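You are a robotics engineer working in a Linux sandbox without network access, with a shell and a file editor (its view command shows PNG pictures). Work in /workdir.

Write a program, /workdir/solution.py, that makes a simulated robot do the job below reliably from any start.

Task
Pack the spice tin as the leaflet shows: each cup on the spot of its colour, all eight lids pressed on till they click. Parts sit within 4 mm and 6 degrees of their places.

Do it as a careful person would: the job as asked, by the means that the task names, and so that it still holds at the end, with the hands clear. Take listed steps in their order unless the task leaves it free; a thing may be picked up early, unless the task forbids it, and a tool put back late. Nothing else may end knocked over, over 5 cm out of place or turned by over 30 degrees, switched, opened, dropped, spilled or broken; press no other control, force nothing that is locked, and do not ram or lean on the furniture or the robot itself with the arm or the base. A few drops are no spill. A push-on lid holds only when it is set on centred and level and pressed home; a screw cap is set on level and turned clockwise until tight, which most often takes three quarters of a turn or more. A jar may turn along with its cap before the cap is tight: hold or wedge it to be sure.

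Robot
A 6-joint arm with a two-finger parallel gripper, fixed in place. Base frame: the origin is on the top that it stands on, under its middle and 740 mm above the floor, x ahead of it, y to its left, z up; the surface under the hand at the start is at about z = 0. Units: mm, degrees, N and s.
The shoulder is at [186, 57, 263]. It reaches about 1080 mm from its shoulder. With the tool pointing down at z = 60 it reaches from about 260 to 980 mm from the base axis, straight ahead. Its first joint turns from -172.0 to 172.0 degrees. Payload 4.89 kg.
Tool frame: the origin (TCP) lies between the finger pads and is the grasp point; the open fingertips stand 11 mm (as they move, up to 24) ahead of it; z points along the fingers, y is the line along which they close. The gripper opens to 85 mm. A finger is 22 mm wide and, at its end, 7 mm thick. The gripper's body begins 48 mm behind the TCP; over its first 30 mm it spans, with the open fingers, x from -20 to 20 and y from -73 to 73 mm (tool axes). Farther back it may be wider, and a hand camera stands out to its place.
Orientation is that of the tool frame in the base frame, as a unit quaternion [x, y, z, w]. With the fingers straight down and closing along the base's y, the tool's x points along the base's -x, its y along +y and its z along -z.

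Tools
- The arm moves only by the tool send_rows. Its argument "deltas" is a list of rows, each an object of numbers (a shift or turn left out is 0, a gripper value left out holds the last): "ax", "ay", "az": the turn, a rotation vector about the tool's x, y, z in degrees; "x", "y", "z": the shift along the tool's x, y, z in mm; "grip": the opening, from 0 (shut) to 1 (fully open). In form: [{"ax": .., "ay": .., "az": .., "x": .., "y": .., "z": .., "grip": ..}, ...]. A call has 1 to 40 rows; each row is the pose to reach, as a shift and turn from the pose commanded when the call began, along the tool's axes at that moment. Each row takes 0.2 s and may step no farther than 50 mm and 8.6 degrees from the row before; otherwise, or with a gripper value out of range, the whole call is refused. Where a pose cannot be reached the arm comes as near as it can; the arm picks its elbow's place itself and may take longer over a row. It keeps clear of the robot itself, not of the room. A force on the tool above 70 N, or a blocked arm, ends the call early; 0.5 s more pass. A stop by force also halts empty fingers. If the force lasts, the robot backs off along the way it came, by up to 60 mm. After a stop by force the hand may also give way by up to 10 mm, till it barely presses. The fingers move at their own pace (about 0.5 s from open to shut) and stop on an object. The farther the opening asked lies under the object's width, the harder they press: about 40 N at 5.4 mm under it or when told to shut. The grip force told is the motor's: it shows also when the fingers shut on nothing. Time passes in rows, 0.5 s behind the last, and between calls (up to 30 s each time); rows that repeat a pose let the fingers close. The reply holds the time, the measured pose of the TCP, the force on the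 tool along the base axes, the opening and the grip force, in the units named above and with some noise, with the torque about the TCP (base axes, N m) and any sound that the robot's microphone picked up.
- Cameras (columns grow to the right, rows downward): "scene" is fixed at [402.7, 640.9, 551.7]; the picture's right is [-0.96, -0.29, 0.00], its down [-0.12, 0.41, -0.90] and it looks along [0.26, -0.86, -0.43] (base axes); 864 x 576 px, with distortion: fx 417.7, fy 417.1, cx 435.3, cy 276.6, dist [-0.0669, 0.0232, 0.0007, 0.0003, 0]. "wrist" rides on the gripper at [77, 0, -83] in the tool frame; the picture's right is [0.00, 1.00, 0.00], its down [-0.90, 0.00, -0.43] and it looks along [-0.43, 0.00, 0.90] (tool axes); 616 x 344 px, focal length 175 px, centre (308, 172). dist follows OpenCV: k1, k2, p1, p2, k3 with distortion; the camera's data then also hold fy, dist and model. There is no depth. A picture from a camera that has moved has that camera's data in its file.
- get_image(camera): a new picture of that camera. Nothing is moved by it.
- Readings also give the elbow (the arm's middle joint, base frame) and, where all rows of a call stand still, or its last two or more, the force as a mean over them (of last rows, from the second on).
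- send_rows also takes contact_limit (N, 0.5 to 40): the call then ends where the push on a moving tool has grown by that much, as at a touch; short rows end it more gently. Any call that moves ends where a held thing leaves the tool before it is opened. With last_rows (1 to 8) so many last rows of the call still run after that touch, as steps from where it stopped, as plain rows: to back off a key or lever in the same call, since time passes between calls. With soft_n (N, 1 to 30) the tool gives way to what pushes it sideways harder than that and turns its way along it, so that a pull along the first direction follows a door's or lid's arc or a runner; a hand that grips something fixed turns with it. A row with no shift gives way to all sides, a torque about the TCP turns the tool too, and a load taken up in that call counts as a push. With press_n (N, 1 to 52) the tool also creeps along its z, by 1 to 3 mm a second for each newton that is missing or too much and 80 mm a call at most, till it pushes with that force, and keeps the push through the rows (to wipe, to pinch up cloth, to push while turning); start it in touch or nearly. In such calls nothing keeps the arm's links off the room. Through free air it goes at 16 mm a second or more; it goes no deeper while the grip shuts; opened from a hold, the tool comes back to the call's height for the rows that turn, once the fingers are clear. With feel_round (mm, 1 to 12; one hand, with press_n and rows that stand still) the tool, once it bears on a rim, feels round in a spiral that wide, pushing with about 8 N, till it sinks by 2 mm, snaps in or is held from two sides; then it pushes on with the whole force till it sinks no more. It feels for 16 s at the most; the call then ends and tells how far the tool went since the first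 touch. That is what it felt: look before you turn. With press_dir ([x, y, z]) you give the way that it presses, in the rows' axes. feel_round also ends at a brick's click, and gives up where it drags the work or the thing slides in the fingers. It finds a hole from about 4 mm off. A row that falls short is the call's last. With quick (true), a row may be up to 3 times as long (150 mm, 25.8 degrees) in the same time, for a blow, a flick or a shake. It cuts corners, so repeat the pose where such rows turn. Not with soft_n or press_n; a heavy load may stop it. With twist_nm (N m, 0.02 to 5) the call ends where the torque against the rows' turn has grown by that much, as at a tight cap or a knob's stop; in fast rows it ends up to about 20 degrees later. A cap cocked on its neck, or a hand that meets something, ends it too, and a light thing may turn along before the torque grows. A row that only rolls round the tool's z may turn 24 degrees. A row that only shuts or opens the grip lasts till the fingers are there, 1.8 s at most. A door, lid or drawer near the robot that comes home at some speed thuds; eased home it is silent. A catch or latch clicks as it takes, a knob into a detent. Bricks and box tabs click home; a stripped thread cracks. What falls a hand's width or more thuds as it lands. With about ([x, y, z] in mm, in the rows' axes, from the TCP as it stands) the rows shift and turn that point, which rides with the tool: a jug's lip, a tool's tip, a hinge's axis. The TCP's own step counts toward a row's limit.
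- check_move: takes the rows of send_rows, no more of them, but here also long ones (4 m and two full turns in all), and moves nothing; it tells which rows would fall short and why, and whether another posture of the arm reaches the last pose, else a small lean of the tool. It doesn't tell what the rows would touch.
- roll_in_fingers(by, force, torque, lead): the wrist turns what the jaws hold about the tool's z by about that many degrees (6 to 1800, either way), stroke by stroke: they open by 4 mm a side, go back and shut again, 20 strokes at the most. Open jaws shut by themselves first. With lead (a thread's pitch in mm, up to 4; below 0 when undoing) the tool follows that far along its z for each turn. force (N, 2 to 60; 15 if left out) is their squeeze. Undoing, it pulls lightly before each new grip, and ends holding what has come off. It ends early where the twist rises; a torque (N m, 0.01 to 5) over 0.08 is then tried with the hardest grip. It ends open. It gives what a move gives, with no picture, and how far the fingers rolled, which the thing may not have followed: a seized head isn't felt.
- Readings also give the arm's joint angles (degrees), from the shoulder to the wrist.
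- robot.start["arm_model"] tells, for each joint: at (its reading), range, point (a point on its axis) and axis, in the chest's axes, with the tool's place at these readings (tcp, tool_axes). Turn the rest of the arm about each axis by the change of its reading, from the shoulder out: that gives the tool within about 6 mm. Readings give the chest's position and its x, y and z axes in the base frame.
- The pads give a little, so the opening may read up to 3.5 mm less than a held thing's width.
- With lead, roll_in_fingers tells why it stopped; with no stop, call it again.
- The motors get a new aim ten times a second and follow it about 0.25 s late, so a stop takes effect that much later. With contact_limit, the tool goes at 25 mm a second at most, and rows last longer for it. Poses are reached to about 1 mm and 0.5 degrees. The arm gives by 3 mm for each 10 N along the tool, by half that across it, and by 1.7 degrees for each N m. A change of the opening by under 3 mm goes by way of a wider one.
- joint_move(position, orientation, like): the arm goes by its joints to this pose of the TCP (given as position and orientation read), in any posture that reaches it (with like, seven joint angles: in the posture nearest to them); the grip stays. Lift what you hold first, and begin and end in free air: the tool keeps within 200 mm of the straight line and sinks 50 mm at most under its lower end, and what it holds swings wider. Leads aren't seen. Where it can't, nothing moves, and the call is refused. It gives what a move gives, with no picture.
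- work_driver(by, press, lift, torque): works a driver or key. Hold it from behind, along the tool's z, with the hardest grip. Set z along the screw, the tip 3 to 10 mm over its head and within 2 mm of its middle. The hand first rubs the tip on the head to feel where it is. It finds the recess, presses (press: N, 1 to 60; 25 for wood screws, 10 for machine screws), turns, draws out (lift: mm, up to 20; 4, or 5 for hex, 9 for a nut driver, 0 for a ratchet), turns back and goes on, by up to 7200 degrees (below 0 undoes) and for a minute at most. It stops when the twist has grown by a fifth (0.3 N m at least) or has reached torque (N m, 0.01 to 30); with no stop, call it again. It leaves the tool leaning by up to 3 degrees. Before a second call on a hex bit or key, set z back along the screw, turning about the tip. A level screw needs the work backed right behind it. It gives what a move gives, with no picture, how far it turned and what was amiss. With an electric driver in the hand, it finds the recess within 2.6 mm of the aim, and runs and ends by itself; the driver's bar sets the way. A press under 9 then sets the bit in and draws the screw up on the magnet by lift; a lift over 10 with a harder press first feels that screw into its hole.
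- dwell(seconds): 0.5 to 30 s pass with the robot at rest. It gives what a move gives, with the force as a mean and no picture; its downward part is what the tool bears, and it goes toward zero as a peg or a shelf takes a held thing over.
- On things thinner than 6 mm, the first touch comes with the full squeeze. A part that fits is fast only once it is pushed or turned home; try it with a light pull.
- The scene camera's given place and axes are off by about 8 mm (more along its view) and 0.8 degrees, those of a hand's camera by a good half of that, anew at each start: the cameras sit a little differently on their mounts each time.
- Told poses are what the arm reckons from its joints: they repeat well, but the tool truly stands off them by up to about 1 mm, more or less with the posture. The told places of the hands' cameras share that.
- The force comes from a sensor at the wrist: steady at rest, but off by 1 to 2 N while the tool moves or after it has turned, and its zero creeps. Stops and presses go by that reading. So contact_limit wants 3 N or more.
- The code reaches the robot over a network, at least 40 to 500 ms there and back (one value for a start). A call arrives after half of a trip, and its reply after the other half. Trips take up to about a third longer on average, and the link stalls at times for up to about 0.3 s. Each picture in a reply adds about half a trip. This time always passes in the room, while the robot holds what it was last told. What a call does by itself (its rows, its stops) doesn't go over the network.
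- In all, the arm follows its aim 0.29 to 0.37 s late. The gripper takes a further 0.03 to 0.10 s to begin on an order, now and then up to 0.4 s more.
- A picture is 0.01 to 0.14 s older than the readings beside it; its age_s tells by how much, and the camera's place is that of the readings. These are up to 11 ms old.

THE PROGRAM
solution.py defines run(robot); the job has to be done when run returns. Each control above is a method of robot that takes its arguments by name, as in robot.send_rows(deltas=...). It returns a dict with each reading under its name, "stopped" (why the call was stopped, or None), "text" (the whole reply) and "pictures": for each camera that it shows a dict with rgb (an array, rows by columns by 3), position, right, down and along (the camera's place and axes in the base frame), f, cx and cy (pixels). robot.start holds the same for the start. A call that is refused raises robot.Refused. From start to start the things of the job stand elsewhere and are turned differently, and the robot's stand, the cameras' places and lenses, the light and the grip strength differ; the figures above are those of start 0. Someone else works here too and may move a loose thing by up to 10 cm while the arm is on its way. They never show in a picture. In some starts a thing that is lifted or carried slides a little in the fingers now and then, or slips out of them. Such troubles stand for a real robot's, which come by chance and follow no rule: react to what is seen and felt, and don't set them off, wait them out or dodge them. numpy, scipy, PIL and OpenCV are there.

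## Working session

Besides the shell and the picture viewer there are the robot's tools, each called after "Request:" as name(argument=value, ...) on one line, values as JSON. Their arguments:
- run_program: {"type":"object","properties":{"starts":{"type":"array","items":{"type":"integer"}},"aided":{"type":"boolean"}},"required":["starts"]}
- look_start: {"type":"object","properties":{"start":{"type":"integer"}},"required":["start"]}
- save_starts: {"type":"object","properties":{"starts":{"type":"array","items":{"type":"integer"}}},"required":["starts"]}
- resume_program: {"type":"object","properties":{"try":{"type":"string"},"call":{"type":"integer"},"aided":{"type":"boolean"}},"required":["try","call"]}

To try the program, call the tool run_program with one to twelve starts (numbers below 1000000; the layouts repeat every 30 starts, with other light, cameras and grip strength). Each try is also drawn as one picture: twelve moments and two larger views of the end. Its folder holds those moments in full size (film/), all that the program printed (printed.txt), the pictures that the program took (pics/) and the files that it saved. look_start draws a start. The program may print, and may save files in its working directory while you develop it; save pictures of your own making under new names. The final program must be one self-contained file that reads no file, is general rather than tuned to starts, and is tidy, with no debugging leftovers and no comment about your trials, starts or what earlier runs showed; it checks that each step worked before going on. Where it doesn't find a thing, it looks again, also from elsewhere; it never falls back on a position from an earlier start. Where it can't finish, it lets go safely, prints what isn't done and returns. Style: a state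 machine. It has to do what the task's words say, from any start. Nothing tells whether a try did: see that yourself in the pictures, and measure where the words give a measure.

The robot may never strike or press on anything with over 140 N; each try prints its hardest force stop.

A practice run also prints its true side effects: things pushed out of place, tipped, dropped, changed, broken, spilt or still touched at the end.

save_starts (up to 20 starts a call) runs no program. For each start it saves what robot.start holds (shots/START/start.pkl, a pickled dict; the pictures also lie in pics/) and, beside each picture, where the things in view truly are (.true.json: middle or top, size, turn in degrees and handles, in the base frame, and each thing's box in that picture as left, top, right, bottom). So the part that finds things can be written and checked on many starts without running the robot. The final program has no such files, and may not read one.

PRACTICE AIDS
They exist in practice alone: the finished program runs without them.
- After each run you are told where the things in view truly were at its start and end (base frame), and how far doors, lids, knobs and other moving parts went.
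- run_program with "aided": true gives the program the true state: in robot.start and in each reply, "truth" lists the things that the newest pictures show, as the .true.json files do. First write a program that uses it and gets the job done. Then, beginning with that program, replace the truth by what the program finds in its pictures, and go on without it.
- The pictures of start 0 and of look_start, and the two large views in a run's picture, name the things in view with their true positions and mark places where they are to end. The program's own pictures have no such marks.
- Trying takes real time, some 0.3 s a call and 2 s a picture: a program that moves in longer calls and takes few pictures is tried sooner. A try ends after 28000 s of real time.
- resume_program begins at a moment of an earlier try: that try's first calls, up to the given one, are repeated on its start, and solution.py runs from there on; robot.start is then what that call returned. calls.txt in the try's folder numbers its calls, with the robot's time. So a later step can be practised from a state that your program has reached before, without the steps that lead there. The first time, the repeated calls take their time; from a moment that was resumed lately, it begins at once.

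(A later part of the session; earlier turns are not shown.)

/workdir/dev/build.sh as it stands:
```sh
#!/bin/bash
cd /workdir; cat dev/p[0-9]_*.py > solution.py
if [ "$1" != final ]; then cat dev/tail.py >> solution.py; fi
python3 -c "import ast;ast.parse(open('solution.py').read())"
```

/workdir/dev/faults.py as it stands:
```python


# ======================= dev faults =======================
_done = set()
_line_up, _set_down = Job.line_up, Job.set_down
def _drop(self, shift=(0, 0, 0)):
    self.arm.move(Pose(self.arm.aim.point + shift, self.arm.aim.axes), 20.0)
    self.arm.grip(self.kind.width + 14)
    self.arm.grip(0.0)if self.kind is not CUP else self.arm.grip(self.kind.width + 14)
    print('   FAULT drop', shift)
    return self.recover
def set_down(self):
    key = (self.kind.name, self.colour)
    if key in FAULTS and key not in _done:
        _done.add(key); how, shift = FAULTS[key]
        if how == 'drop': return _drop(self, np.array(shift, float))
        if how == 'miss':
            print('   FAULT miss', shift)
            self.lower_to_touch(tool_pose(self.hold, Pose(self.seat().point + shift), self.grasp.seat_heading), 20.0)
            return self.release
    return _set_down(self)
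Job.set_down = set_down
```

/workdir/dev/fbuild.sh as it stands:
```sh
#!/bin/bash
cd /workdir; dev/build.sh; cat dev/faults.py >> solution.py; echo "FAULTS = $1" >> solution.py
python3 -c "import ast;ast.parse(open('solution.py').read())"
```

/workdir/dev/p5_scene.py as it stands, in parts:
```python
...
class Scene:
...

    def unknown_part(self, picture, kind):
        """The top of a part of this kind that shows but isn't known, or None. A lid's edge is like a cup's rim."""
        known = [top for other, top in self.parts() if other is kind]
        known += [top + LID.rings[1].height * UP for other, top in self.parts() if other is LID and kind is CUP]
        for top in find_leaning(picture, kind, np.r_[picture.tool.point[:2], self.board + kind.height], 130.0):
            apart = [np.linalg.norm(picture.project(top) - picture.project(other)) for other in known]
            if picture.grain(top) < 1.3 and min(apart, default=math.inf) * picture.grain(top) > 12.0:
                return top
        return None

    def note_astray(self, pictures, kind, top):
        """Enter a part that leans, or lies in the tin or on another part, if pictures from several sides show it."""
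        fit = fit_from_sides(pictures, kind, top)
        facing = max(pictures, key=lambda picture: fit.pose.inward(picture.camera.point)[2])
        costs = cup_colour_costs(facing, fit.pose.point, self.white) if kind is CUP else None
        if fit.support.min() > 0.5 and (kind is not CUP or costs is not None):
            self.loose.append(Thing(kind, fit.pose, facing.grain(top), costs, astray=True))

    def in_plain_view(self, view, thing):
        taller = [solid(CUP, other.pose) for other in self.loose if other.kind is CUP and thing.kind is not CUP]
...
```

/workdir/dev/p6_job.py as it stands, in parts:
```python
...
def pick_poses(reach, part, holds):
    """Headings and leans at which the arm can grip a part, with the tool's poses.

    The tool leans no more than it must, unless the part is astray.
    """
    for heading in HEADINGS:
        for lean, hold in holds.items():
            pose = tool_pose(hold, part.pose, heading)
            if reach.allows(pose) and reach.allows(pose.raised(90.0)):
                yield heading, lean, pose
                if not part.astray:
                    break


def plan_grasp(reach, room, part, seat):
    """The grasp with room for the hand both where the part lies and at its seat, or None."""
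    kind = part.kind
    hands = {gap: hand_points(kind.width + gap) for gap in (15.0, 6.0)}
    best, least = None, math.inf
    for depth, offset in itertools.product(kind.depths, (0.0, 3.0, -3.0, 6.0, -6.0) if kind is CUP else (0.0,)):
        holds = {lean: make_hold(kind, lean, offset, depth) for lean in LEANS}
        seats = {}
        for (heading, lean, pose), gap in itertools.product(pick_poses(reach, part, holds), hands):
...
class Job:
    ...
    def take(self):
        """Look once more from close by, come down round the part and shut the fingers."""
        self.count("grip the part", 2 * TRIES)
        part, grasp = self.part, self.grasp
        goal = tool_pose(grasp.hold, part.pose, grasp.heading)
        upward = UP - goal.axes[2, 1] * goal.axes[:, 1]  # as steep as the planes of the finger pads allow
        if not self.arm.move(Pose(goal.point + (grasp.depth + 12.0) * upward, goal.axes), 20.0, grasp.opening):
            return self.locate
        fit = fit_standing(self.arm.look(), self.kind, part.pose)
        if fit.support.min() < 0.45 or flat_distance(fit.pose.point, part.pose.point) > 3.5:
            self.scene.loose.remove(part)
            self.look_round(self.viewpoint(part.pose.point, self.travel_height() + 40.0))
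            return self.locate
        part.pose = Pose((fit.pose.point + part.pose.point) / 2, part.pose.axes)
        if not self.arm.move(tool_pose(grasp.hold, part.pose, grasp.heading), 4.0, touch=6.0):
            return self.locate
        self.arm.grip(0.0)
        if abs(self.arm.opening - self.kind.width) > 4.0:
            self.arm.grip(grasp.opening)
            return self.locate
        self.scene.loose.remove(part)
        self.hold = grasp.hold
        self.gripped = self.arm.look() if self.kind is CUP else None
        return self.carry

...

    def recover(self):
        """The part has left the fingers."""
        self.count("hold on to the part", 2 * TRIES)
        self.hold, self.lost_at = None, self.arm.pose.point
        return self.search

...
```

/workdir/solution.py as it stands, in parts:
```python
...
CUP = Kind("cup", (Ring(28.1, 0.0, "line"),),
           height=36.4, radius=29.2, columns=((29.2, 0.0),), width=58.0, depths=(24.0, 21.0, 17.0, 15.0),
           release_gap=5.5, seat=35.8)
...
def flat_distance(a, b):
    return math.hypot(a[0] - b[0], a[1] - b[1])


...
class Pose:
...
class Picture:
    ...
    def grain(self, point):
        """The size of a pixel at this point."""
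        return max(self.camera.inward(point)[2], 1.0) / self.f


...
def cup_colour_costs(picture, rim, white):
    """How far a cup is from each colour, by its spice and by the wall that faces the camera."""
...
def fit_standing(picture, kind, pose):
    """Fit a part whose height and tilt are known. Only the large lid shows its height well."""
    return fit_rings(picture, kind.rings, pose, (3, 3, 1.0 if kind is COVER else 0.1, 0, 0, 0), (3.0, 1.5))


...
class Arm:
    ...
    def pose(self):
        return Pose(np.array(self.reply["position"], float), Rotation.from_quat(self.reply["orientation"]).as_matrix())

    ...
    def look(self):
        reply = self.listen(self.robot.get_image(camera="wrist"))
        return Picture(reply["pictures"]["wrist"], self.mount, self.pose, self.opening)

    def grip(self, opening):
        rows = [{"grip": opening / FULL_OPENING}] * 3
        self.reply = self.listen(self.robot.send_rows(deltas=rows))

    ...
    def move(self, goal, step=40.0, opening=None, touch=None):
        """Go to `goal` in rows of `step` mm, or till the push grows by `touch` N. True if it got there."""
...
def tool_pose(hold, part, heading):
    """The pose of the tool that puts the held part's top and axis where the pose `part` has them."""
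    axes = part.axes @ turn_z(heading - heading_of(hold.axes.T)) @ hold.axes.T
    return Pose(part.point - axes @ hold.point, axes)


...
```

```bash
cd /workdir; cat dev/p3_find.py dev/p4_arm.py; cat dev/tail.py
```

```text
# ---------------------------------------------------------------------------------------------
# Colours
# ---------------------------------------------------------------------------------------------

# Shades (log red/green, log green/blue, log brightness) against the tin's white spot, in the
# leaflet's order: of the spots, of the cups' walls and of the spices in them.
SPOT_SHADES = np.array([(0.0, 0.0, 0.0), (-0.42, 0.17, -0.7), (0.63, -0.1, -0.8), (0.15, 0.78, -0.6),
                        (0.54, 0.38, -0.75), (-0.4, -0.5, -0.85), (-0.12, -0.14, -1.1)])
WALL_SHADES = np.array([(0.0, 0.0, -0.6), (-0.2, 0.32, -1.15), (0.76, 0.11, -1.25), (0.14, 0.63, -1.05),
                        (0.46, 0.41, -1.15), (-0.18, -0.33, -1.15), (0.06, 0.07, -1.5)])
SPICE_SHADES = np.array([(0.0, 0.0, 0.0), (-0.19, 0.4, -0.65), (0.76, -0.05, -0.85), (0.3, 0.86, -0.5),
                         (0.2, 0.27, -0.65), (0.09, 0.15, -0.65), (-0.04, -0.14, -1.15)])


def shade(colour):
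    red, green, blue = np.log(np.maximum(colour, 0.0) + 8.0)
    return np.array([red - green, green - blue, (red + green + blue) / 3])


def shade_costs(colour, white, shades):
    """How far a colour is from each of the shades. Brightness counts for little."""
    return np.linalg.norm((shade(colour) - white - shades) * (1.0, 1.0, 0.3), axis=1)


def disc(centre, radius):
    return np.vstack([circle(centre, radius * share, 12) for share in (0.3, 0.65, 1.0)])


def cup_colour_costs(picture, rim, white):
    """How far a cup is from each colour, by its spice and by the wall that faces the camera."""
    spice = picture.colour(disc(rim - 2 * UP, 14.0))
    if spice is None:
        return None
    costs = shade_costs(spice, white, SPICE_SHADES)
    toward = picture.camera.point - rim
    angle, depth = np.meshgrid(math.atan2(toward[1], toward[0]) + np.linspace(-0.7, 0.7, 9), np.linspace(8, 24, 5))
    radius = 28.0 - 0.1 * depth
    wall = picture.masked([circle(rim, CUP.radius + 1)]).colour(
        rim + np.dstack([radius * np.cos(angle), radius * np.sin(angle), -depth]).reshape(-1, 3))
    if wall is not None:
        by_wall = shade_costs(wall, white, WALL_SHADES)
        costs = costs + 0.25 * (by_wall - by_wall.min())
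    return costs


def name_spots(pictures, tin):
    """The white spot's shade, and the number of the spot of each colour."""
    seen = [[floor_view(picture, tin).colour(disc(spot_place(tin, spot), 16.0)) for picture in pictures]
            for spot in range(len(SPOTS))]
    colours = [np.median([colour for colour in row if colour is not None], axis=0) for row in seen]
    white = shade(max(colours, key=np.min))
    spots, names = linear_sum_assignment([shade_costs(colour, white, SPOT_SHADES) for colour in colours])
    return white, {LEAFLET_ORDER[name]: int(spot) for spot, name in zip(spots, names)}


# ---------------------------------------------------------------------------------------------
# Finding the tin and the parts
# ---------------------------------------------------------------------------------------------

def solid(kind, pose):
    """Points whose hull holds the part."""
    if kind is CUP:
        return pose.outward(np.vstack([circle((0, 0, 0), CUP.radius), circle((0, 0, -CUP.height), CUP_FOOT_RADIUS)]))
    radius, depth = kind.columns[0][0], kind.columns[1][1]
    return pose.outward(np.vstack([circle((0, 0, 0), radius), circle((0, 0, -depth), radius)]))


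def tin_solid(tin):
    return np.vstack([circle(tin.point + height * UP, TIN_RADIUS, 48) for height in (-TIN_FLOOR, TIN_RIM.height)])


def spot_place(tin, spot, height=0.0):
    return tin.outward((*SPOTS[spot].offset, height))


def floor_view(picture, tin, solids=()):
    """The picture, masked so that only the tin's free floor shows."""
    return picture.masked(solids, within=circle(tin.point + TIN_RIM.height * UP, TIN_INNER_RADIUS, 48))


def find_rims(picture, near, span, lift=0.1):
    """Places for the middle of the tin's floor, from its rim; `lift` is how unsure its height is."""
    fits = [fit_rings(picture, (TIN_RIM,), Pose(place), (9, 9, lift, 0, 0, 0), (6.0, 3.0, 1.5))
            for place in search_rings(picture, (TIN_RIM,), near, span, least=0.12, most=4)]
    return [fit.pose.point for fit in sorted(fits, key=lambda fit: -fit.support[0])
            if fit.support[0] > 0.7 and fit.in_view[0] > 0.4]


def wheel_turn(picture, middle, with_cups):
    """The turn of the six outer places, but for sixths of a circle; None if too few are seen."""
    places = search_rings(floor_view(picture, Pose(middle)), SPOTS[:1], middle, SPOT_PITCH + 6, most=7)
    if with_cups:
        places += search_rings(picture, CUP.rings, middle + CUP.seat * UP, SPOT_PITCH + 6, least=0.3, most=7)
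    angles = np.array([math.atan2(place[1] - middle[1], place[0] - middle[0]) for place in places
                       if abs(flat_distance(place, middle) - SPOT_PITCH) < 5.0])
    wheel = np.exp(6j * angles).sum()
    return math.degrees(np.angle(wheel)) / 6 if abs(wheel) > 2.2 else None


def find_empty_tin(picture, near, span):
    """The pose of a rim with its spots inside, or None."""
    for rise in (0, 6, -6, 12, -12, 18, -18, 26, -26):
        for middle in find_rims(picture, near + rise * UP, span, lift=10.0):
            turn = wheel_turn(picture, middle, with_cups=False)
            if turn is None:
                continue
            fit = fit_rings(floor_view(picture, Pose(middle)), SPOTS, Pose(middle, turn_z(turn)), (3, 3, 3, 0, 0, 5))
            if np.sum((fit.support > 0.6) & (fit.in_view > 0.4)) >= 4:
                return fit.pose
    return None


def calibrate(pictures, tins):
    """Fit the camera's mount and the tin's pose to pictures of the empty tin from several sides.

    `tins` holds the tin's pose as each picture alone gives it. Returns the mount, the tin's pose
    and the largest median miss of a picture in pixels.
    """
    start = Pose(np.mean([tin.point for tin in tins], axis=0), tins[0].axes)
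    slack = np.array([20, 20, 30, 2, 2, 2, 100, 100, 100, 100])

    def tin_of(values):
        return start.nudged(np.r_[values[6:9], 0, 0, values[9]])

    def misses(values, found):
        tin = tin_of(values)
        for picture in pictures:
            picture.remount(values[:6])
        return [np.concatenate([edges.misses(picture, tin) for edges in pair])
                for picture, pair in zip(pictures, found)]

    tins = [Pose(tin.point, start.axes) for tin in tins]
    values, worst = np.zeros(10), math.inf
    for reach, loss, softness in ((3.0, "soft_l1", 2.0), (2.0, "cauchy", 0.5), (1.5, "cauchy", 0.4)):
        found = [(find_edges(floor_view(picture, tin), SPOTS, tin, reach), find_edges(picture, (TIN_RIM,), tin, reach))
                 for picture, tin in zip(pictures, tins)]
        values = least_squares(lambda trial: np.concatenate(misses(trial, found) + [trial / slack]), values,
                               loss=loss, f_scale=softness).x
        worst = max(np.median(np.abs(miss)) if len(miss) else math.inf for miss in misses(values, found))
        tins = [tin_of(values)] * len(pictures)
    return values[:6], tins[0], worst


def knob_is_dark(picture, kind, pose):
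    radius, depth = kind.columns[0][0], kind.columns[1][1]
    top = picture.colour(pose.outward(disc((0, 0, 0), 0.6 * radius)))
    around = picture.colour(pose.outward(circle((0, 0, -depth), radius + 14)))
    return top is not None and around is not None and top.max() < 0.75 * around.max()


def is_part(picture, kind, fit):
    """Whether a fit shows a part of this kind for sure."""
    if kind is CUP:
        return fit.support[0] > 0.77 and fit.in_view[0] > 0.68
    return fit.support.min() > 0.55 and fit.in_view.min() > 0.45 and knob_is_dark(picture, kind, fit.pose)


def fit_standing(picture, kind, pose):
    """Fit a part whose height and tilt are known. Only the large lid shows its height well."""
    return fit_rings(picture, kind.rings, pose, (3, 3, 1.0 if kind is COVER else 0.1, 0, 0, 0), (3.0, 1.5))


def find_standing(picture, kind, near, span):
    """The poses of the parts of a kind that stand level, with their tops at the height of `near`."""
    places = search_rings(picture, kind.rings, near, span, least=0.14, most=4 if kind is COVER else 14)
    fits = [fit_standing(picture, kind, Pose(place)) for place in places]
    return [fit.pose for fit in fits if is_part(picture, kind, fit)]


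def fit_leaning(pictures, kind, pose):
    """Fit a part whose height and tilt are known only roughly."""
    return fit_views(pictures, kind.rings, pose, (5, 5, 8, 12, 12, 0), (6.0, 4.0, 2.5, 1.5))


def find_leaning(picture, kind, near, span):
    """Where the tops of the parts of a kind seem to be, though they lean or lie higher or lower; surest first."""
    fits = [fit_leaning([picture], kind, Pose(place)) for rise in range(-10, 61, 10)
            for place in search_rings(picture, kind.rings, near + rise * UP, span, least=0.08, most=10)]
    return [fit.pose.point for fit in sorted(fits, key=lambda fit: -fit.support.mean()) if is_part(picture, kind, fit)]


def fit_from_sides(pictures, kind, top):
    """Fit a part near `top`, whichever way it leans. One picture alone would leave two ways open."""
    leans = [np.zeros(3), *circle(np.zeros(3), 20.0, 6), *circle(np.zeros(3), 45.0, 12)]
    return max((fit_leaning(pictures, kind, Pose(top, turn_by(lean))) for lean in leans),
               key=lambda fit: fit.support.mean())


def outline_scores(picture, rings, poses_points, poses_axes):
    """For each of many poses (points and axes), how well the rings lie on edges."""
    local, outward, owner = ring_points([replace(ring, count=max(ring.count * 3 // 4, 32)) for ring in rings])
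    centre = poses_points[:, None] + np.einsum("nij,kj->nki", poses_axes, local)
    pixels = picture.project(centre)
    along = picture.project(centre + np.einsum("nij,kj->nki", poses_axes, 0.1 * np.cross(UP, outward))) - pixels
    normals = np.dstack([-along[..., 1], along[..., 0]]) / (np.linalg.norm(along, axis=2)[..., None] + 1e-9)
    normals *= np.sign(np.sum(normals * (pixels - pixels.mean(axis=1, keepdims=True)), axis=2))[..., None]
    inside, on, outside = (picture.sample(pixels + k * normals) for k in (-1.3, 0.0, 1.3))
    evidence = np.zeros(pixels.shape[:2])
    for k, ring in enumerate(rings):
        at = (slice(None), owner == k)
        if ring.look == "line":
            evidence[at] = np.tanh((2 * on[at].min(2) - inside[at].min(2) - outside[at].min(2)) / 50)
        elif ring.look == "pale":
            evidence[at] = np.tanh((inside[at][..., 2] - outside[at][..., 2]) / 12)
        else:
            evidence[at] = np.tanh(np.linalg.norm(inside[at] - outside[at], axis=2) / 40)
    seen = picture.shows(pixels)
    return (evidence * seen).sum(axis=1) / np.maximum(seen.sum(axis=1), 0.35 * len(local))


def slid_holds(hold, slides):
    """Points and axes of a hold after each slide: a shift and a turn about the part's top (tool axes)."""
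    return hold.point + slides[:, :3], turn_by(slides[:, 3:]) @ hold.axes


def slide_grid(*ranges):
    return np.array(list(itertools.product(*ranges)), float)


def slide_sizes(slides):
    """Of two slides that explain a picture equally well, the smaller one is believed."""
    return np.linalg.norm(slides / (1, 1, 1, 2, 2, 2), axis=1)


def fit_slid(picture, kind, hold):
    """Fit a part that may have slid or swung far from `hold` (tool frame)."""
    reach = kind.depths[0] + 4.0
    swings = np.r_[-75:-15:4, -15:15:2, 15:76:4] if kind is CUP else np.r_[-16:17:2]
    slides = slide_grid(np.arange(-12, 14.1), [0], np.arange(-5, reach), [0], swings, [0])
    points, axes = slid_holds(hold, slides)
    points, axes = picture.tool.outward(points), picture.tool.axes @ axes
    scores = np.concatenate([outline_scores(picture, kind.rings, points[batch], axes[batch])
                             for batch in np.array_split(np.arange(len(slides)), 20)])
    best = np.argmax(scores - 0.03 * np.log1p(slide_sizes(slides)))
    return fit_rings(picture, kind.rings, Pose(points[best], axes[best]), (1, 1, 1, 1, 1, 1), (2.0, 1.5))


def find_held_lid(picture, kind, hold):
    """How a lid lies in the fingers (tool frame), having perhaps slid from `hold`; None if it doesn't show."""
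    fit = fit_rings(picture, kind.rings, picture.tool.compose(hold), (0.4, 0.4, 0.4, 0.5, 0.5, 0.5), (1.5, 1.5))
    if fit.support.min() < 0.7:
        slid = fit_slid(picture, kind, hold)
        fit = slid if slid.support.mean() > fit.support.mean() + 0.12 else fit
    return picture.tool.relative(fit.pose) if fit.support.mean() > 0.5 else None


def find_held_cup(picture, gripped, hold):
    """How a cup lies in the fingers, from the grain of its spice; None if it is far from `hold`.

    `gripped` is a picture in which the cup lay as `hold` says.
    """
    x, y = (values.ravel() for values in np.meshgrid(*[np.arange(-21.0, 21.1, 1.4)] * 2))
    spice = np.c_[x, y, np.full_like(x, -SPICE_DEPTH)][np.hypot(x, y) <= 21.0]

    def grains(source, slides):
        grey = np.log(source.rgb.mean(axis=2) + 10.0)
        fine = cv2.GaussianBlur(grey, (0, 0), 0.7) - cv2.GaussianBlur(grey, (0, 0), 2.2)
        points, axes = slid_holds(hold, slides)
        pixels = source.project(source.tool.outward(points[:, None] + spice @ axes.transpose(0, 2, 1)))
        values = cv2.remap(fine, pixels.astype(np.float32), None, cv2.INTER_CUBIC)
        values = np.tanh(values / (np.abs(values).mean(axis=1, keepdims=True) + 1e-6))
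        values -= values.mean(axis=1, keepdims=True)
        return values / (np.linalg.norm(values, axis=1, keepdims=True) + 1e-6)

    pattern = grains(gripped, np.zeros((1, 6)))[0]

    def best_of(slides):
        scores = np.concatenate([grains(picture, batch) @ pattern for batch in np.array_split(slides, 12)])
        best = np.argmax(scores - 0.018 * slide_sizes(slides))
        return slides[best], scores[best]

    slide, likeness = best_of(slide_grid(np.arange(-8, 8.1, 0.8), (-0.8, 0, 0.8), np.arange(-5.6, 14.5, 0.8),
                                         [0], np.arange(-15, 15.1, 3.0), [0]))
    around = slide_grid(*[(-1, 0, 1)] * 3, [0], (-2, 0, 2), (-2, 0, 2))
    for step in (0.6, 0.6, 0.6, 0.3, 0.3, 0.3, 0.15, 0.15):
        slide, likeness = best_of(slide + step * around)
    return hold.nudged(slide) if likeness > 0.4 else None


# ---------------------------------------------------------------------------------------------
# The arm
# ---------------------------------------------------------------------------------------------

FINGERS_DOWN = np.diag([-1.0, 1.0, -1.0])
WIDEST_HEADING = 150


def tool_axes(heading, lean=0.0):
    """Fingers down and the camera behind them, seen along `heading`; `lean` swings the fingers ahead."""
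    return turn_z(heading) @ turn_by((0.0, -lean, 0.0)) @ FINGERS_DOWN


def heading_of(axes):
    return math.degrees(math.atan2(-axes[0, 1], axes[1, 1]))


def between(start, goal, share):
    """A pose on the way from start to goal; the heading never passes behind the wrist's limits."""
    first, last = heading_of(start.axes), heading_of(goal.axes)
    slant = turn_z(-first) @ start.axes
    swing = Rotation.from_matrix(turn_z(-last) @ goal.axes @ slant.T).as_rotvec(degrees=True)
    return Pose(start.point + share * (goal.point - start.point),
                turn_z(first + share * (last - first)) @ turn_by(share * swing) @ slant)


class Reach:
    """Tells from the arm's model whether a pose of the tool leaves the elbow a little bent."""

    def __init__(self, start):
        model = start["arm_model"]
        chest = Pose(np.array(start["chest position"], float), np.array(start["chest axes"], float).T)
        base, shoulder, _, elbow, wrist, knuckle, flange = np.array(model["point"], float)
        hinge = np.array(model["axis"][1], float)

        def link(a, b):
            return np.linalg.norm(np.cross(b - a, hinge))

        self.base = chest.outward(base)
        self.aside = float((knuckle - base) @ hinge)
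        self.longest = link(shoulder, elbow) + link(elbow, wrist) - 8.0
        self.wrist = abs(float((flange - knuckle) @ np.array(model["axis"][5])))
        self.hand = float((np.array(model["tcp"]) - knuckle) @ np.array(model["tool_axes"][2]))

    def allows(self, pose):
        root = pose.point - self.hand * pose.axes[:, 2] - self.base
        radius = math.hypot(root[0], root[1])
        if radius < 1.5 * abs(self.aside):
            return False
        bearing = math.atan2(root[1], root[0]) - math.asin(self.aside / radius)
        hinge = np.array([-math.sin(bearing), math.cos(bearing), 0.0])
        ahead = np.cross(pose.axes[:, 2], hinge)
        wrist = root - self.aside * hinge - self.wrist * ahead / np.linalg.norm(ahead)
        return np.linalg.norm(wrist) <= self.longest


class Arm:
    """Sends the tool along straight lines and keeps track of the pose that it was told to take."""

    def __init__(self, robot):
        self.robot = robot
        self.reply = robot.start
        self.aim = self.pose
        self.mount = np.zeros(6)
        self.clicks = 0

    @property
    def pose(self):
        return Pose(np.array(self.reply["position"], float), Rotation.from_quat(self.reply["orientation"]).as_matrix())

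    @property
    def opening(self):
        return float(np.clip(self.reply["gripper_width"], 0.0, FULL_OPENING))

    def listen(self, reply):
        heard = " ".join(line for line in reply["text"].splitlines() if line.startswith("heard"))
        self.clicks += "snap" in heard or "click" in heard
        return reply

    def look(self):
        reply = self.listen(self.robot.get_image(camera="wrist"))
        return Picture(reply["pictures"]["wrist"], self.mount, self.pose, self.opening)

    def grip(self, opening):
        rows = [{"grip": opening / FULL_OPENING}] * 3
        self.reply = self.listen(self.robot.send_rows(deltas=rows))

    def row(self, pose, opening):
        change = self.aim.relative(pose)
        values = np.r_[change.point, Rotation.from_matrix(change.axes).as_rotvec(degrees=True)]
        row = dict(zip(("x", "y", "z", "ax", "ay", "az"), values.tolist()))
        return row if opening is None else {**row, "grip": opening / FULL_OPENING}

    def move(self, goal, step=40.0, opening=None, touch=None):
        """Go to `goal` in rows of `step` mm, or till the push grows by `touch` N. True if it got there."""
        start = self.aim
        marks = [between(start, goal, share).axes for share in np.linspace(0.0, 1.0, 7)]
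        turn = sum(map(angle_between, marks, marks[1:]))
        count = max(1, math.ceil(np.linalg.norm(goal.point - start.point) / step), math.ceil(turn / 7.5))
        path = [between(start, goal, (k + 1) / count) for k in range(count)] + [goal]
        limits = {} if touch is None else {"contact_limit": touch}
        per_call = 22 if turn > 150 else 40
        for first in range(0, len(path), per_call):
            leg = path[first:first + per_call]
            self.reply = self.listen(self.robot.send_rows(deltas=[self.row(pose, opening) for pose in leg], **limits))
            if (self.reply["stopped"] or np.linalg.norm(leg[-1].point - self.pose.point) > 3.0
                    or angle_between(leg[-1].axes, self.pose.axes) > 2.0):
                self.aim = self.pose
                return False
            self.aim = leg[-1]
        if touch is None:
            # What is left between the aim and the reading at rest is in part a drift of the aim.
            self.aim = between(self.aim, self.pose, 0.4)
        return True

    def rise_to(self, height, step=25.0):
        """Go straight up, if the tool is under this height."""
        return self.aim.point[2] > height - 1.0 or self.move(self.aim.raised(height - self.aim.point[2]), step)


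# ---------------------------------------------------------------------------------------------
# Room for the hand
# ---------------------------------------------------------------------------------------------

CAMERA_BOX = ((55, 100), (-22, 22), (-105, -62))


def hand_points(opening):
    """Points along the edges of the hand's boxes, in the tool frame."""
    points = []
    for k, box in enumerate(finger_boxes(opening) + [CAMERA_BOX]):
        pitch = 3.0 if k % 4 == 0 and k < 8 else 9.0
        for axis in range(3):
            sides = list(box)
            sides[axis] = np.linspace(*box[axis], math.ceil((box[axis][1] - box[axis][0]) / pitch) + 1)
            points.extend(itertools.product(*sides))
    return np.unique(np.array(points, float), axis=0)


class Room:
    """What stands in the hand's way: upright cylinders, the tin's wall and the ground round the work."""

    def __init__(self, columns, tin, ground, board):
        self.columns = np.array(columns, float).reshape(-1, 4)  # x, y, radius, top
        self.tin, self.ground, self.board = tin, ground, board

    def clearance(self, points):
        """The least gap between these points and the room, as they come down from above."""
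        flat, height = points[:, :2], points[:, 2]
        wall = np.abs(np.linalg.norm(flat - self.tin.point[:2], axis=1) - (TIN_RADIUS + TIN_INNER_RADIUS) / 2)
        gaps = [np.maximum(wall - (TIN_RADIUS - TIN_INNER_RADIUS) / 2, height - self.tin.point[2] - TIN_RIM.height)]
        # The leaflet and other things may stand beyond the ground that the parts cover.
        beyond = (flat @ self.ground[:, :2].T + self.ground[:, 2]).max(axis=1)
        gaps += [45.0 + 0.4 * (height - self.board) - beyond, height - self.board]
        beside = np.linalg.norm(flat[:, None] - self.columns[:, :2], axis=2) - self.columns[:, 2]
        gaps.append(np.maximum(beside, height[:, None] - self.columns[:, 3]).ravel())
        return float(np.concatenate(gaps).min())


def crampedness(gap):
    """The cost of a gap beside the hand: none for a wide one, steep for a narrow one."""
    return 0.3 * max(0.0, 8.0 - gap) + 1.5 * max(0.0, 3.0 - gap) + 5.0 * max(0.0, 1.0 - gap)


def make_hold(kind, lean, offset, depth):
    """The pose of a level part in the frame of a tool that grips it, leaning, `offset` ahead of its middle."""
    axes = tool_axes(0.0, lean)
    corner = 0.0 if kind is CUP else 11.0 * math.sin(math.radians(lean))
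    along = (depth - corner) / math.cos(math.radians(lean)) - fingertip(kind.width)
    return Pose(np.array([offset, 0.0, 0.0]) + along * axes[:, 2], axes).relative(Pose(np.zeros(3)))


def tool_pose(hold, part, heading):
    """The pose of the tool that puts the held part's top and axis where the pose `part` has them."""
    axes = part.axes @ turn_z(heading - heading_of(hold.axes.T)) @ hold.axes.T
    return Pose(part.point - axes @ hold.point, axes)


# ======================= dev tail =======================
import pickle as _pk, time as _tm
np.set_printoptions(precision=1, suppress=True, linewidth=200)
_LOG = []
class _Spy:
    def __init__(s, r): s.r = r; s.start = r.start; s.Refused = r.Refused; s.n = 0; s.truth = None; s.tag=''; _LOG.append(('start', {}, r.start))
    def send_rows(s, **kw):
        o = s.r.send_rows(**kw); s.n += 1; _LOG.append(('send_rows', kw, o))
        ex = [x for x in o['text'].split('\n') if x.split(':')[0] not in ('time','position','orientation','ft_force','wrist_torque','gripper_width','finger_force','joint angles','elbow','chest position','chest axes',"joints allow a turn about the tool's z of",'mean force')]
        if ex: print(f'     [{s.n}]', np.array(o['position']), 'w', o['gripper_width'], 'lim', kw.get('contact_limit'), [e.replace('the force on the tool changed by as much as was asked', 'TOUCH').split(';')[0] for e in ex])
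        return o
    def get_image(s, **kw):
        o = s.r.get_image(**kw); s.n += 1; _LOG.append(('get_image', kw, o))
        t = o.get('truth'); s.truth = t['things'] if isinstance(t, dict) else t
        return o
def _true(job, kind, point):
    T = job.arm.robot.truth
    if not T: return None, None
    key = {CUP: 'cup', LID: 'small', COVER: 'large', None: 'tin'}[kind]
    T = [t for t in T if key in t['name'].split()]
    if not T: return None, None
    t = min(T, key=lambda t: flat_distance(t['centre'], point))
    return t, np.array(t['centre'])
def _wrap(name):
    f = getattr(Job, name)
    def g(self):
        r = self.arm.robot
        n0 = r.n; hold0 = self.hold
        nxt = f(self); extra = ''
        sc = self.scene
        if name == 'calibrate_camera' and sc: extra = f'mount {np.round(self.arm.mount,2).tolist()} tin {sc.tin.point} {sc.spot_of}'
        if name in ('search',): extra = ' '.join(f"{t.kind.name} {t.pose.point} mid {t.pose.outward((0,0,-t.kind.height/2))} tilt {t.pose.tilt:.0f} true {_true(self, t.kind, t.pose.point)[1]} {(_true(self, t.kind, t.pose.point)[0] or {}).get('tilt')}" for t in sc.loose if t.astray)
        if name == 'survey': extra = ' '.join(f"{LEAFLET_ORDER[int(np.argmin(t.colour_costs))] if t.kind is CUP else t.kind.name[0]}({t.pose.point[0]:.0f},{t.pose.point[1]:.0f})" for t in sc.loose)
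        if name == 'choose_step' and self.kind: extra = '======== ' + step_name(self.kind, self.colour)[4:] + f" t={self.arm.reply['time']}"
        if name == 'locate' and self.part is not None and self.grasp:
            t, c = _true(self, self.kind, self.part.pose.point); g_ = self.grasp
            extra = f"at {self.part.pose.point} tilt {self.part.pose.tilt:.0f} true {c} head {g_.heading}->{g_.seat_heading} lean {math.degrees(math.acos(min(1,-g_.hold.axes[2,2]))):.0f} hold {g_.hold.point} depth {g_.depth:.0f} open {g_.opening}"
        if name == 'line_up' and self.hold is not None:
            d = self.grasp.hold.relative(self.hold); P = self.arm.pose.compose(self.hold)
            t, c = _true(self, self.kind, P.point); t2, c2 = _true(self, None, sc.tin.point)
            extra = f"slid {self.hold.point-self.grasp.hold.point} tilt {d.tilt:.1f} w {self.arm.opening}" + (f" est-true {P.outward((0,0,-self.kind.height/2))-c} tt {t['tilt']}" if t else '') + (f" tin-true {(sc.tin.point-c2)[:2]}" if t2 else '') + f" gap {self.gaps_at(self.seat()).get(self.grasp.seat_heading,-99):.1f}"
        if name in ('set_down', 'press') and self.hold is not None: extra = f'over seat {self.height_over(self.seat()):.1f}'
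        if name == 'check' and self.spot in sc.cups: extra = f'tin {sc.tin.point[:2]} {math.degrees(math.atan2(sc.tin.axes[1,0],sc.tin.axes[0,0])):.1f} cup off {np.array(sc.cups[self.spot])-SPOTS[self.spot].offset}'
        if name == 'check' and self.doubted: extra += f' DOUBT {[(k.name, s_) for k, s_ in self.doubted]}'
        if name not in ('release',) or extra: print(f'{n0:3d} {name}>{nxt.__name__ if nxt else None}', extra)
        return nxt
    g.__name__ = name
    setattr(Job, name, g)
for _n in ('find_tin calibrate_camera survey choose_step locate take carry line_up set_down press release check set_aside recover park check_again search').split():
    if hasattr(Job, _n): _wrap(_n)
def run(robot):
    import contextlib, io
    buf = io.StringIO()
    try:
        with contextlib.redirect_stdout(buf):
            Job(_Spy(robot)).run()
    finally:
        _pk.dump(_LOG, open('log.pkl', 'wb'))
        open('trace.txt', 'w').write(buf.getvalue())
        print(buf.getvalue().strip().split('\n')[-1], 'cpu %.0f' % _tm.process_time())
```

```bash
cd /workdir; ls runs | tail -20; cat dev/replay.py; for s in 117 24; do echo == $s; grep -n -A40 "FAULT" runs/021_start$s/trace.txt | tail -45 | cut -c1-260; done
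```

```text
014_start31
014_start32
019_start112
019_start113
019_start117
019_start118
019_start133
019_start140
019_start141
019_start147
019_start157
019_start169
019_start173
019_start179
020_start117
020_start20
020_start24
021_start117
021_start20
021_start24
exec(open('/workdir/dev/load.py').read())
class Out(Exception): pass
class Fake:
    class Refused(Exception): pass
    def __init__(s,d):
        s.L=pickle.load(open(d+'/log.pkl','rb')); s.start=s.L[0][2]; s.n=0; s.truth=None
    def nxt(s,k):
        s.n+=1
        if s.n>=len(s.L) or s.L[s.n][0]!=k: raise Out(f'out of step at {s.n}')
        return s.L[s.n][2]
    def send_rows(s,**kw): return s.nxt('send_rows')
    def get_image(s,**kw):
        o=s.nxt('get_image'); t=o.get('truth'); s.truth=t['things'] if isinstance(t,dict) else t
        return o
== 117
124-312 take>carry 
125-316 carry>line_up 
126-318 line_up>set_down slid [0.4 0.  0.1] tilt 0.1 w 15.7 est-true [ 0.6 -0.4  0.2] tt 0 tin-true [0.6 0.4] gap 3.9
127-     [322] [639.3 -34.7  81.8] w 15.7 lim 4.0 ['stopped in row 10: TOUCH']
128-319 set_down>press over seat 0.8
129-     [323] [639.3 -34.7  80.5] w 15.7 lim 14.0 ['heard: snap', 'stopped in row 7: TOUCH']
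130-322 press>release over seat -0.5
131-325 check>choose_step tin [701.2 -35.2] 0.3 cup off [0.1 0.5]
132-328 choose_step>locate ======== lid of the orange cup t=538.5
133-328 locate>take at [880.4 133.2  32.7] tilt 0 true [880. 133.  22.] head 0->0 lean 0 hold [ 0.   0.  12.5] depth 12 open 30.5
134-330 take>carry 
135-334 carry>line_up 
136-336 line_up>set_down slid [0.3 0.1 0.1] tilt 0.1 w 15.7 est-true [-0.   0.   0.6] tt 0 tin-true [1.  0.4] gap 3.8
137-     [340] [671.   19.3  82.2] w 15.7 lim 4.0 ['stopped in row 10: TOUCH']
138-337 set_down>press over seat 1.3
139-     [341] [670.6  19.4  81.2] w 15.7 lim 14.0 ['heard: snap', 'stopped in row 7: TOUCH']
140-340 press>release over seat 0.3
141-343 check>choose_step tin [701.1 -35. ] 0.2 cup off [0.7 0.2]
142-346 choose_step>locate ======== lid of the blue cup t=564.2
143-346 locate>take at [970.2 133.   32.7] tilt 0 true [970. 133.  22.] head 0->0 lean 8 hold [ 0.   0.  13.9] depth 12 open 30.5
144-348 take>carry 
145-352 carry>line_up 
146-354 line_up>set_down slid [ 0.4 -0.2  0.2] tilt 0.1 w 16.0 est-true [-0.  -0.2  1. ] tt 0 tin-true [ 1.7 -0.1] gap 4.0
147-     [358] [730.5  18.6  84.2] w 16.0 lim 4.0 ['stopped in row 11: TOUCH']
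148-355 set_down>press over seat 1.8
149-     [359] [730.9  18.4  82.2] w 15.7 lim 14.0 ['heard: snap', 'stopped in row 9: TOUCH']
150-358 press>release over seat -0.2
--
157:   FAULT drop [  3.  -4. -10.]
158-376 recover>search 
159-376 search>locate small lid [763.3 -35.2  70.9] mid [766.5 -35.9  61.5] tilt 19 true [765. -36.  62.] 20
160-385 locate>take at [763.3 -35.2  70.9] tilt 19 true [765. -36.  62.] head -20->-20 lean 0 hold [ 0.   0.  12.5] depth 12 open 30.5
161-387 take>locate 
162-392 locate>survey 
163-392 survey>choose_step l(451,-36)
164-408 choose_step>locate ======== lid of the black cup t=661.7
165-408 locate>survey 
166-408 survey>choose_step l(451,-36)
167-438 choose_step>locate ======== lid of the black cup t=728.1
168-438 locate>survey 
169-438 survey>choose_step l(451,-36)
170-454 choose_step>locate ======== lid of the black cup t=765.5
171-454 locate>survey 
172-454 park>None 
173-Not finished: 3 tries to find the loose parts were not enough (the lid of the black cup). Still to do: the lid of the black cup, the large lid.
== 24
17:   FAULT miss (-6, 7, 0)
18-     [50] [722.6 -77.9  84.3] w 58.0 lim 6.0 ['stopped in row 12: TOUCH']
19- 52 check>check_again tin [698.4 -34.3] 0.2 cup off [0. 0.] DOUBT [('cup', 6)]
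20- 54 check_again>choose_step 
21- 61 choose_step>search ======== green cup t=100.2
22- 61 search>locate cup [736.7 -95.2  58. ] mid [729.8 -83.8  45.6] tilt 47 true [729. -84.  46.] 50
23- 72 locate>take at [736.7 -95.2  58. ] tilt 47 true [729. -84.  46.] head -60->-60 lean 35 hold [-4.9  0.   2.2] depth 17 open 64.0
24- 74 take>locate 
25- 79 locate>survey 
26- 79 survey>choose_step orange(864,-96) blue(954,-6) yellow(864,-7) s(787,133) s(697,133) s(608,132) red(1043,83) black(1043,-7) s(876,133) s(969,136) s(428,130) s(518,130) l(449,-37)
27- 95 choose_step>locate ======== green cup t=171.0
28- 95 locate>survey 
29- 95 survey>choose_step orange(864,-97) blue(954,-7) yellow(864,-7) s(787,133) s(697,132) s(608,132) red(1043,83) black(1043,-7) s(878,135) s(967,137) s(428,130) s(518,130) l(449,-37)
30-111 choose_step>locate ======== green cup t=208.9
31-111 locate>survey 
32-111 survey>choose_step orange(864,-97) blue(954,-7) yellow(863,-7) s(787,133) s(696,131) s(608,132) red(1044,84) black(1044,-6) s(878,135) s(969,136) s(428,130) s(518,130) l(449,-37)
33-127 choose_step>locate ======== green cup t=246.8
34-127 locate>survey 
35-127 park>None 
36-Not finished: 3 tries to find the loose parts were not enough (the green cup). Still to do: the green cup, the red cup, the yellow cup, the orange cup, the blue cup, the black cup, the lid of the white cup, the lid of the green cup, the lid of the red cup, 
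```

```bash
cd /workdir; mkdir -p dev/old/v4 && cp dev/p[0-9]_*.py dev/old/v4/ && python3 - <<'E'
import re
p='dev/p6_job.py'; s=open(p).read()
old=s[s.index("        fit = fit_standing(self.arm.look(), self.kind, part.pose)\n"):s.index("        self.scene.loose.remove(part)\n        self.hold = grasp.hold")]
new='''        if not part.astray:
            fit = fit_standing(self.arm.look(), self.kind, part.pose)
            if fit.support.min() < 0.45 or flat_distance(fit.pose.point, part.pose.point) > 3.5:
                return self.miss
            part.pose = Pose((fit.pose.point + part.pose.point) / 2, part.pose.axes)
        if not self.arm.move(tool_pose(grasp.hold, part.pose, grasp.heading), 4.0, touch=6.0):
            return self.miss
        self.arm.grip(0.0)
        if abs(self.arm.opening - self.kind.width) > 4.0:
            self.arm.grip(grasp.opening)
            return self.miss
'''
s=s.replace(old,new)
s=s.replace('''    def recover(self):
''','''    def miss(self):
        """The part is not where it was thought to be."""
        self.scene.loose.remove(self.part)
        self.lost_at = self.part.pose.point
        return self.search

    def recover(self):
''')
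open(p,'w').write(s)

p='dev/p5_scene.py'; s=open(p).read()
s=s.replace('''            if picture.grain(top) < 1.3 and min(apart, default=math.inf) * picture.grain(top) > 12.0:
                return top
''','''            grain = picture.grain(top)
            if self.is_over_board(kind, top) and grain < 1.3 and min(apart, default=math.inf) * grain > 12.0:
                return top
''')
s=s.replace('''        if fit.support.min() > 0.5 and (kind is not CUP or costs is not None):
''','''        if fit.support.min() > 0.5 and self.is_over_board(kind, fit.pose.point) and (kind is not CUP or costs is not None):
''')
s=s.replace('''    def unknown_part(self, picture, kind):
''','''    def is_over_board(self, kind, top):
        """Whether a part can have its top here. However it leans, the top is no lower than when it stands."""
        return top[2] > self.board + kind.height - 8.0

    def unknown_part(self, picture, kind):
''')
s=s.replace('''        costs = cup_colour_costs(facing, fit.pose.point, self.white) if kind is CUP else None
        if fit.support.min() > 0.5 and self.is_over_board(kind, fit.pose.point) and (kind is not CUP or costs is not None):
''','''        costs = cup_colour_costs(facing, fit.pose.point, self.white) if kind is CUP else None
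        if kind is CUP and costs is None:
            return
        if fit.support.min() > 0.5 and self.is_over_board(kind, fit.pose.point):
''')
open(p,'w').write(s)
p='dev/tail.py'; s=open(p).read()
s=s.replace("set_aside recover park","set_aside miss recover park")
open(p,'w').write(s)
E
diff dev/old/v4/p5_scene.py dev/p5_scene.py; diff dev/old/v4/p6_job.py dev/p6_job.py; tail -1 solution.py; grep -n "FAULT" runs/021_start*/trace.txt
```

```text
120a121,124
>     def is_over_board(self, kind, top):
>         """Whether a part can have its top here. However it leans, the top is no lower than when it stands."""
>         return top[2] > self.board + kind.height - 8.0
> 
127c131,132
<             if picture.grain(top) < 1.3 and min(apart, default=math.inf) * picture.grain(top) > 12.0:
---
>             grain = picture.grain(top)
>             if self.is_over_board(kind, top) and grain < 1.3 and min(apart, default=math.inf) * grain > 12.0:
136c141,143
<         if fit.support.min() > 0.5 and (kind is not CUP or costs is not None):
---
>         if kind is CUP and costs is None:
>             return
>         if fit.support.min() > 0.5 and self.is_over_board(kind, fit.pose.point):
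375,380c375,379
<         fit = fit_standing(self.arm.look(), self.kind, part.pose)
<         if fit.support.min() < 0.45 or flat_distance(fit.pose.point, part.pose.point) > 3.5:
<             self.scene.loose.remove(part)
<             self.look_round(self.viewpoint(part.pose.point, self.travel_height() + 40.0))
<             return self.locate
<         part.pose = Pose((fit.pose.point + part.pose.point) / 2, part.pose.axes)
---
>         if not part.astray:
>             fit = fit_standing(self.arm.look(), self.kind, part.pose)
>             if fit.support.min() < 0.45 or flat_distance(fit.pose.point, part.pose.point) > 3.5:
>                 return self.miss
>             part.pose = Pose((fit.pose.point + part.pose.point) / 2, part.pose.axes)
382c381
<             return self.locate
---
>             return self.miss
386c385
<             return self.locate
---
>             return self.miss
493a493,498
> 
>     def miss(self):
>         """The part is not where it was thought to be."""
>         self.scene.loose.remove(self.part)
>         self.lost_at = self.part.pose.point
>         return self.search
FAULTS = {('cup','green'):('miss',(-6,7,0)), ('cup','blue'):('drop',(0,0,-35)), ('cup','black'):('drop',(-3,3,-35)), ('small lid','white'):('drop',(6,5,0)), ('small lid','red'):('drop',(20,30,0)), ('small lid','black'):('drop',(3,-4,-10)), ('large lid',None):('drop',(4,3,0))}
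runs/021_start117/trace.txt:17:   FAULT miss (-6, 7, 0)
runs/021_start117/trace.txt:59:   FAULT drop [  0.   0. -35.]
runs/021_start117/trace.txt:68:   FAULT drop [ -3.   3. -35.]
runs/021_start117/trace.txt:83:   FAULT drop [6. 5. 0.]
runs/021_start117/trace.txt:110:   FAULT drop [20. 30.  0.]
runs/021_start117/trace.txt:157:   FAULT drop [  3.  -4. -10.]
runs/021_start20/trace.txt:17:   FAULT miss (-6, 7, 0)
runs/021_start24/trace.txt:17:   FAULT miss (-6, 7, 0)
```

```bash
cd /workdir; dev/fbuild.sh "{('cup','green'):('miss',(-6,7,0)), ('cup','blue'):('drop',(0,0,-35)), ('cup','black'):('drop',(-3,3,-35)), ('small lid','white'):('drop',(6,5,0)), ('small lid','red'):('drop',(20,30,0)), ('small lid','black'):('drop',(3,-4,-10)), ('large lid',None):('drop',(4,3,0))}"; tail -2 solution.py | cut -c1-100
```

```text
Job.set_down = set_down
FAULTS = {('cup','green'):('miss',(-6,7,0)), ('cup','blue'):('drop',(0,0,-35)), ('cup','black'):('dr
```

Request:
run_program(starts=[117,20,24], aided=true)

```text
start 117: the program ran to its end; ended at 752 s after 449 calls; force stops 0; side effects: none; picture: runs/022_start117/film.png
truly, at the start (base frame, mm): spice tin middle [700.0, -35.0, 42.0], turned -180.0 degrees; white spice cup middle [1045.0, -100.0, 30.0], turned -180.0 degrees; yellow spice cup middle [865.0, -10.0, 30.0], turned -180.0 degrees; red spice cup middle [1045.0, 80.0, 30.0], turned -180.0 degrees; green spice cup middle [955.0, -100.0, 30.0], turned -180.0 degrees; black spice cup middle [1045.0, -10.0, 30.0], turned -180.0 degrees; blue spice cup middle [955.0, -10.0, 30.0], turned -180.0 degrees; orange spice cup middle [865.0, -100.0, 30.0], turned -180.0 degrees; small clear lid middle [970.0, 133.0, 22.0], turned -180.0 degrees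; small clear lid middle [880.0, 133.0, 22.0], turned -180.0 degrees; small clear lid middle [790.0, 133.0, 22.0], turned -180.0 degrees; small clear lid middle [700.0, 133.0, 22.0], turned -180.0 degrees; small clear lid middle [610.0, 133.0, 22.0], turned -180.0 degrees; small clear lid middle [520.0, 133.0, 22.0], turned -180.0 degrees; small clear lid middle [430.0, 133.0, 22.0], turned -180.0 degrees; large window lid middle [450.0, -35.0, 31.0], turned 180.0 degrees
truly, at the end (base frame, mm): spice tin middle [700.0, -35.0, 42.0], turned -180.0 degrees; white spice cup middle [701.0, -34.0, 34.0], turned 178.0 degrees; yellow spice cup middle [639.0, -34.0, 34.0], turned -179.0 degrees; red spice cup middle [669.0, -89.0, 34.0], turned 69.0 degrees; green spice cup middle [733.0, -89.0, 34.0], turned -178.0 degrees; black spice cup middle [762.0, -36.0, 34.0], turned -178.0 degrees; blue spice cup middle [732.0, 19.0, 34.0], turned -171.0 degrees; orange spice cup middle [670.0, 19.0, 34.0], turned -178.0 degrees; small clear lid middle [732.0, 19.0, 58.0], turned -179.0 degrees; small clear lid middle [639.0, -34.0, 58.0], turned -180.0 degrees; small clear lid middle [733.0, -89.0, 58.0], turned -179.0 degrees; small clear lid middle [701.0, -34.0, 58.0], turned 179.0 degrees; small clear lid middle [669.0, -89.0, 58.0], turned 122.0 degrees; small clear lid middle [670.0, 19.0, 58.0], turned -180.0 degrees; small clear lid middle [762.0, -36.0, 58.0], turned -175.0 degrees; large window lid middle [700.0, -35.0, 81.0], turned -178.0 degrees
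The tin is packed: seven cups on their spots, and all eight lids clicked. cpu 115

start 20: the program ran to its end; ended at 301 s after 124 calls; force stops 0; side effects: none; picture: runs/022_start20/film.png
truly, at the start (base frame, mm): spice tin middle [699.0, -32.0, 42.0], turned -179.0 degrees; white spice cup middle [1045.0, -89.0, 30.0], turned -179.0 degrees; yellow spice cup middle [863.0, -3.0, 30.0], turned -179.0 degrees; red spice cup middle [1041.0, 91.0, 30.0], turned -179.0 degrees; green spice cup middle [955.0, -91.0, 30.0], turned -179.0 degrees; black spice cup middle [1043.0, 1.0, 30.0], turned -179.0 degrees; blue spice cup middle [953.0, -1.0, 30.0], turned -179.0 degrees; orange spice cup middle [865.0, -93.0, 30.0], turned -179.0 degrees; small clear lid middle [965.0, 143.0, 22.0], turned -179.0 degrees; small clear lid middle [875.0, 140.0, 22.0], turned -179.0 degrees; small clear lid middle [785.0, 138.0, 22.0], turned -179.0 degrees; small clear lid middle [695.0, 136.0, 22.0], turned -179.0 degrees; small clear lid middle [605.0, 134.0, 22.0], turned -179.0 degrees; small clear lid middle [515.0, 132.0, 22.0], turned -179.0 degrees; small clear lid middle [425.0, 130.0, 22.0], turned -179.0 degrees; large window lid middle [449.0, -38.0, 31.0], turned -179.0 degrees
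truly, at the end (base frame, mm): spice tin middle [699.0, -32.0, 42.0], turned -179.0 degrees; white spice cup middle [699.0, -32.0, 34.0], turned -179.0 degrees; yellow spice cup middle [863.0, -3.0, 30.0], turned -179.0 degrees; red spice cup middle [1041.0, 91.0, 30.0], turned -179.0 degrees; green spice cup middle [730.0, -80.0, 46.0], turned -169.0 degrees; black spice cup middle [1043.0, 1.0, 30.0], turned -179.0 degrees; blue spice cup middle [953.0, -1.0, 30.0], turned -179.0 degrees; orange spice cup middle [865.0, -93.0, 30.0], turned -179.0 degrees; small clear lid middle [965.0, 143.0, 22.0], turned -179.0 degrees; small clear lid middle [875.0, 140.0, 22.0], turned -179.0 degrees; small clear lid middle [785.0, 138.0, 22.0], turned -179.0 degrees; small clear lid middle [695.0, 136.0, 22.0], turned -179.0 degrees; small clear lid middle [605.0, 134.0, 22.0], turned -179.0 degrees; small clear lid middle [515.0, 132.0, 22.0], turned -179.0 degrees; small clear lid middle [425.0, 130.0, 22.0], turned -179.0 degrees; large window lid middle [449.0, -38.0, 31.0], turned -179.0 degrees
Not finished: 3 tries to find the loose parts were not enough (the green cup). Still to do: the green cup, the red cup, the yellow cup, the orange cup, the blue cup, the black cup, the lid of the white cup, the lid of the green cup, the lid of the red cup, the lid of the yellow cup, the lid of the orange cup, the lid of the blue cup, the lid of the black cup, the large lid. cpu 73

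start 24: the program ran to its end; ended at 795 s after 473 calls; force stops 0; side effects: none; picture: runs/022_start24/film.png
truly, at the start (base frame, mm): spice tin middle [698.0, -35.0, 42.0], turned -179.0 degrees; white spice cup middle [1044.0, -96.0, 30.0], turned -179.0 degrees; yellow spice cup middle [863.0, -8.0, 30.0], turned -179.0 degrees; red spice cup middle [1042.0, 84.0, 30.0], turned -179.0 degrees; green spice cup middle [954.0, -97.0, 30.0], turned -179.0 degrees; black spice cup middle [1043.0, -6.0, 30.0], turned -179.0 degrees; blue spice cup middle [953.0, -7.0, 30.0], turned -179.0 degrees; orange spice cup middle [864.0, -98.0, 30.0], turned -179.0 degrees; small clear lid middle [966.0, 136.0, 22.0], turned -179.0 degrees; small clear lid middle [876.0, 135.0, 22.0], turned -179.0 degrees; small clear lid middle [786.0, 134.0, 22.0], turned -179.0 degrees; small clear lid middle [696.0, 133.0, 22.0], turned -179.0 degrees; small clear lid middle [606.0, 133.0, 22.0], turned -179.0 degrees; small clear lid middle [516.0, 132.0, 22.0], turned -179.0 degrees; small clear lid middle [426.0, 131.0, 22.0], turned -179.0 degrees; large window lid middle [448.0, -37.0, 31.0], turned -179.0 degrees
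truly, at the end (base frame, mm): spice tin middle [698.0, -35.0, 42.0], turned -179.0 degrees; white spice cup middle [698.0, -34.0, 34.0], turned 179.0 degrees; yellow spice cup middle [636.0, -36.0, 34.0], turned -179.0 degrees; red spice cup middle [668.0, -90.0, 34.0], turned 52.0 degrees; green spice cup middle [731.0, -89.0, 34.0], turned -180.0 degrees; black spice cup middle [761.0, -33.0, 34.0], turned -134.0 degrees; blue spice cup middle [729.0, 20.0, 34.0], turned -173.0 degrees; orange spice cup middle [668.0, 19.0, 34.0], turned -178.0 degrees; small clear lid middle [729.0, 20.0, 58.0], turned -174.0 degrees; small clear lid middle [636.0, -36.0, 58.0], turned -179.0 degrees; small clear lid middle [731.0, -89.0, 58.0], turned -179.0 degrees; small clear lid middle [698.0, -34.0, 58.0], turned -179.0 degrees; small clear lid middle [668.0, -90.0, 58.0], turned 175.0 degrees; small clear lid middle [668.0, 19.0, 58.0], turned -179.0 degrees; small clear lid middle [761.0, -33.0, 58.0], turned -179.0 degrees; large window lid middle [698.0, -35.0, 81.0], turned -179.0 degrees
The tin is packed: seven cups on their spots, and all eight lids clicked. cpu 117
```

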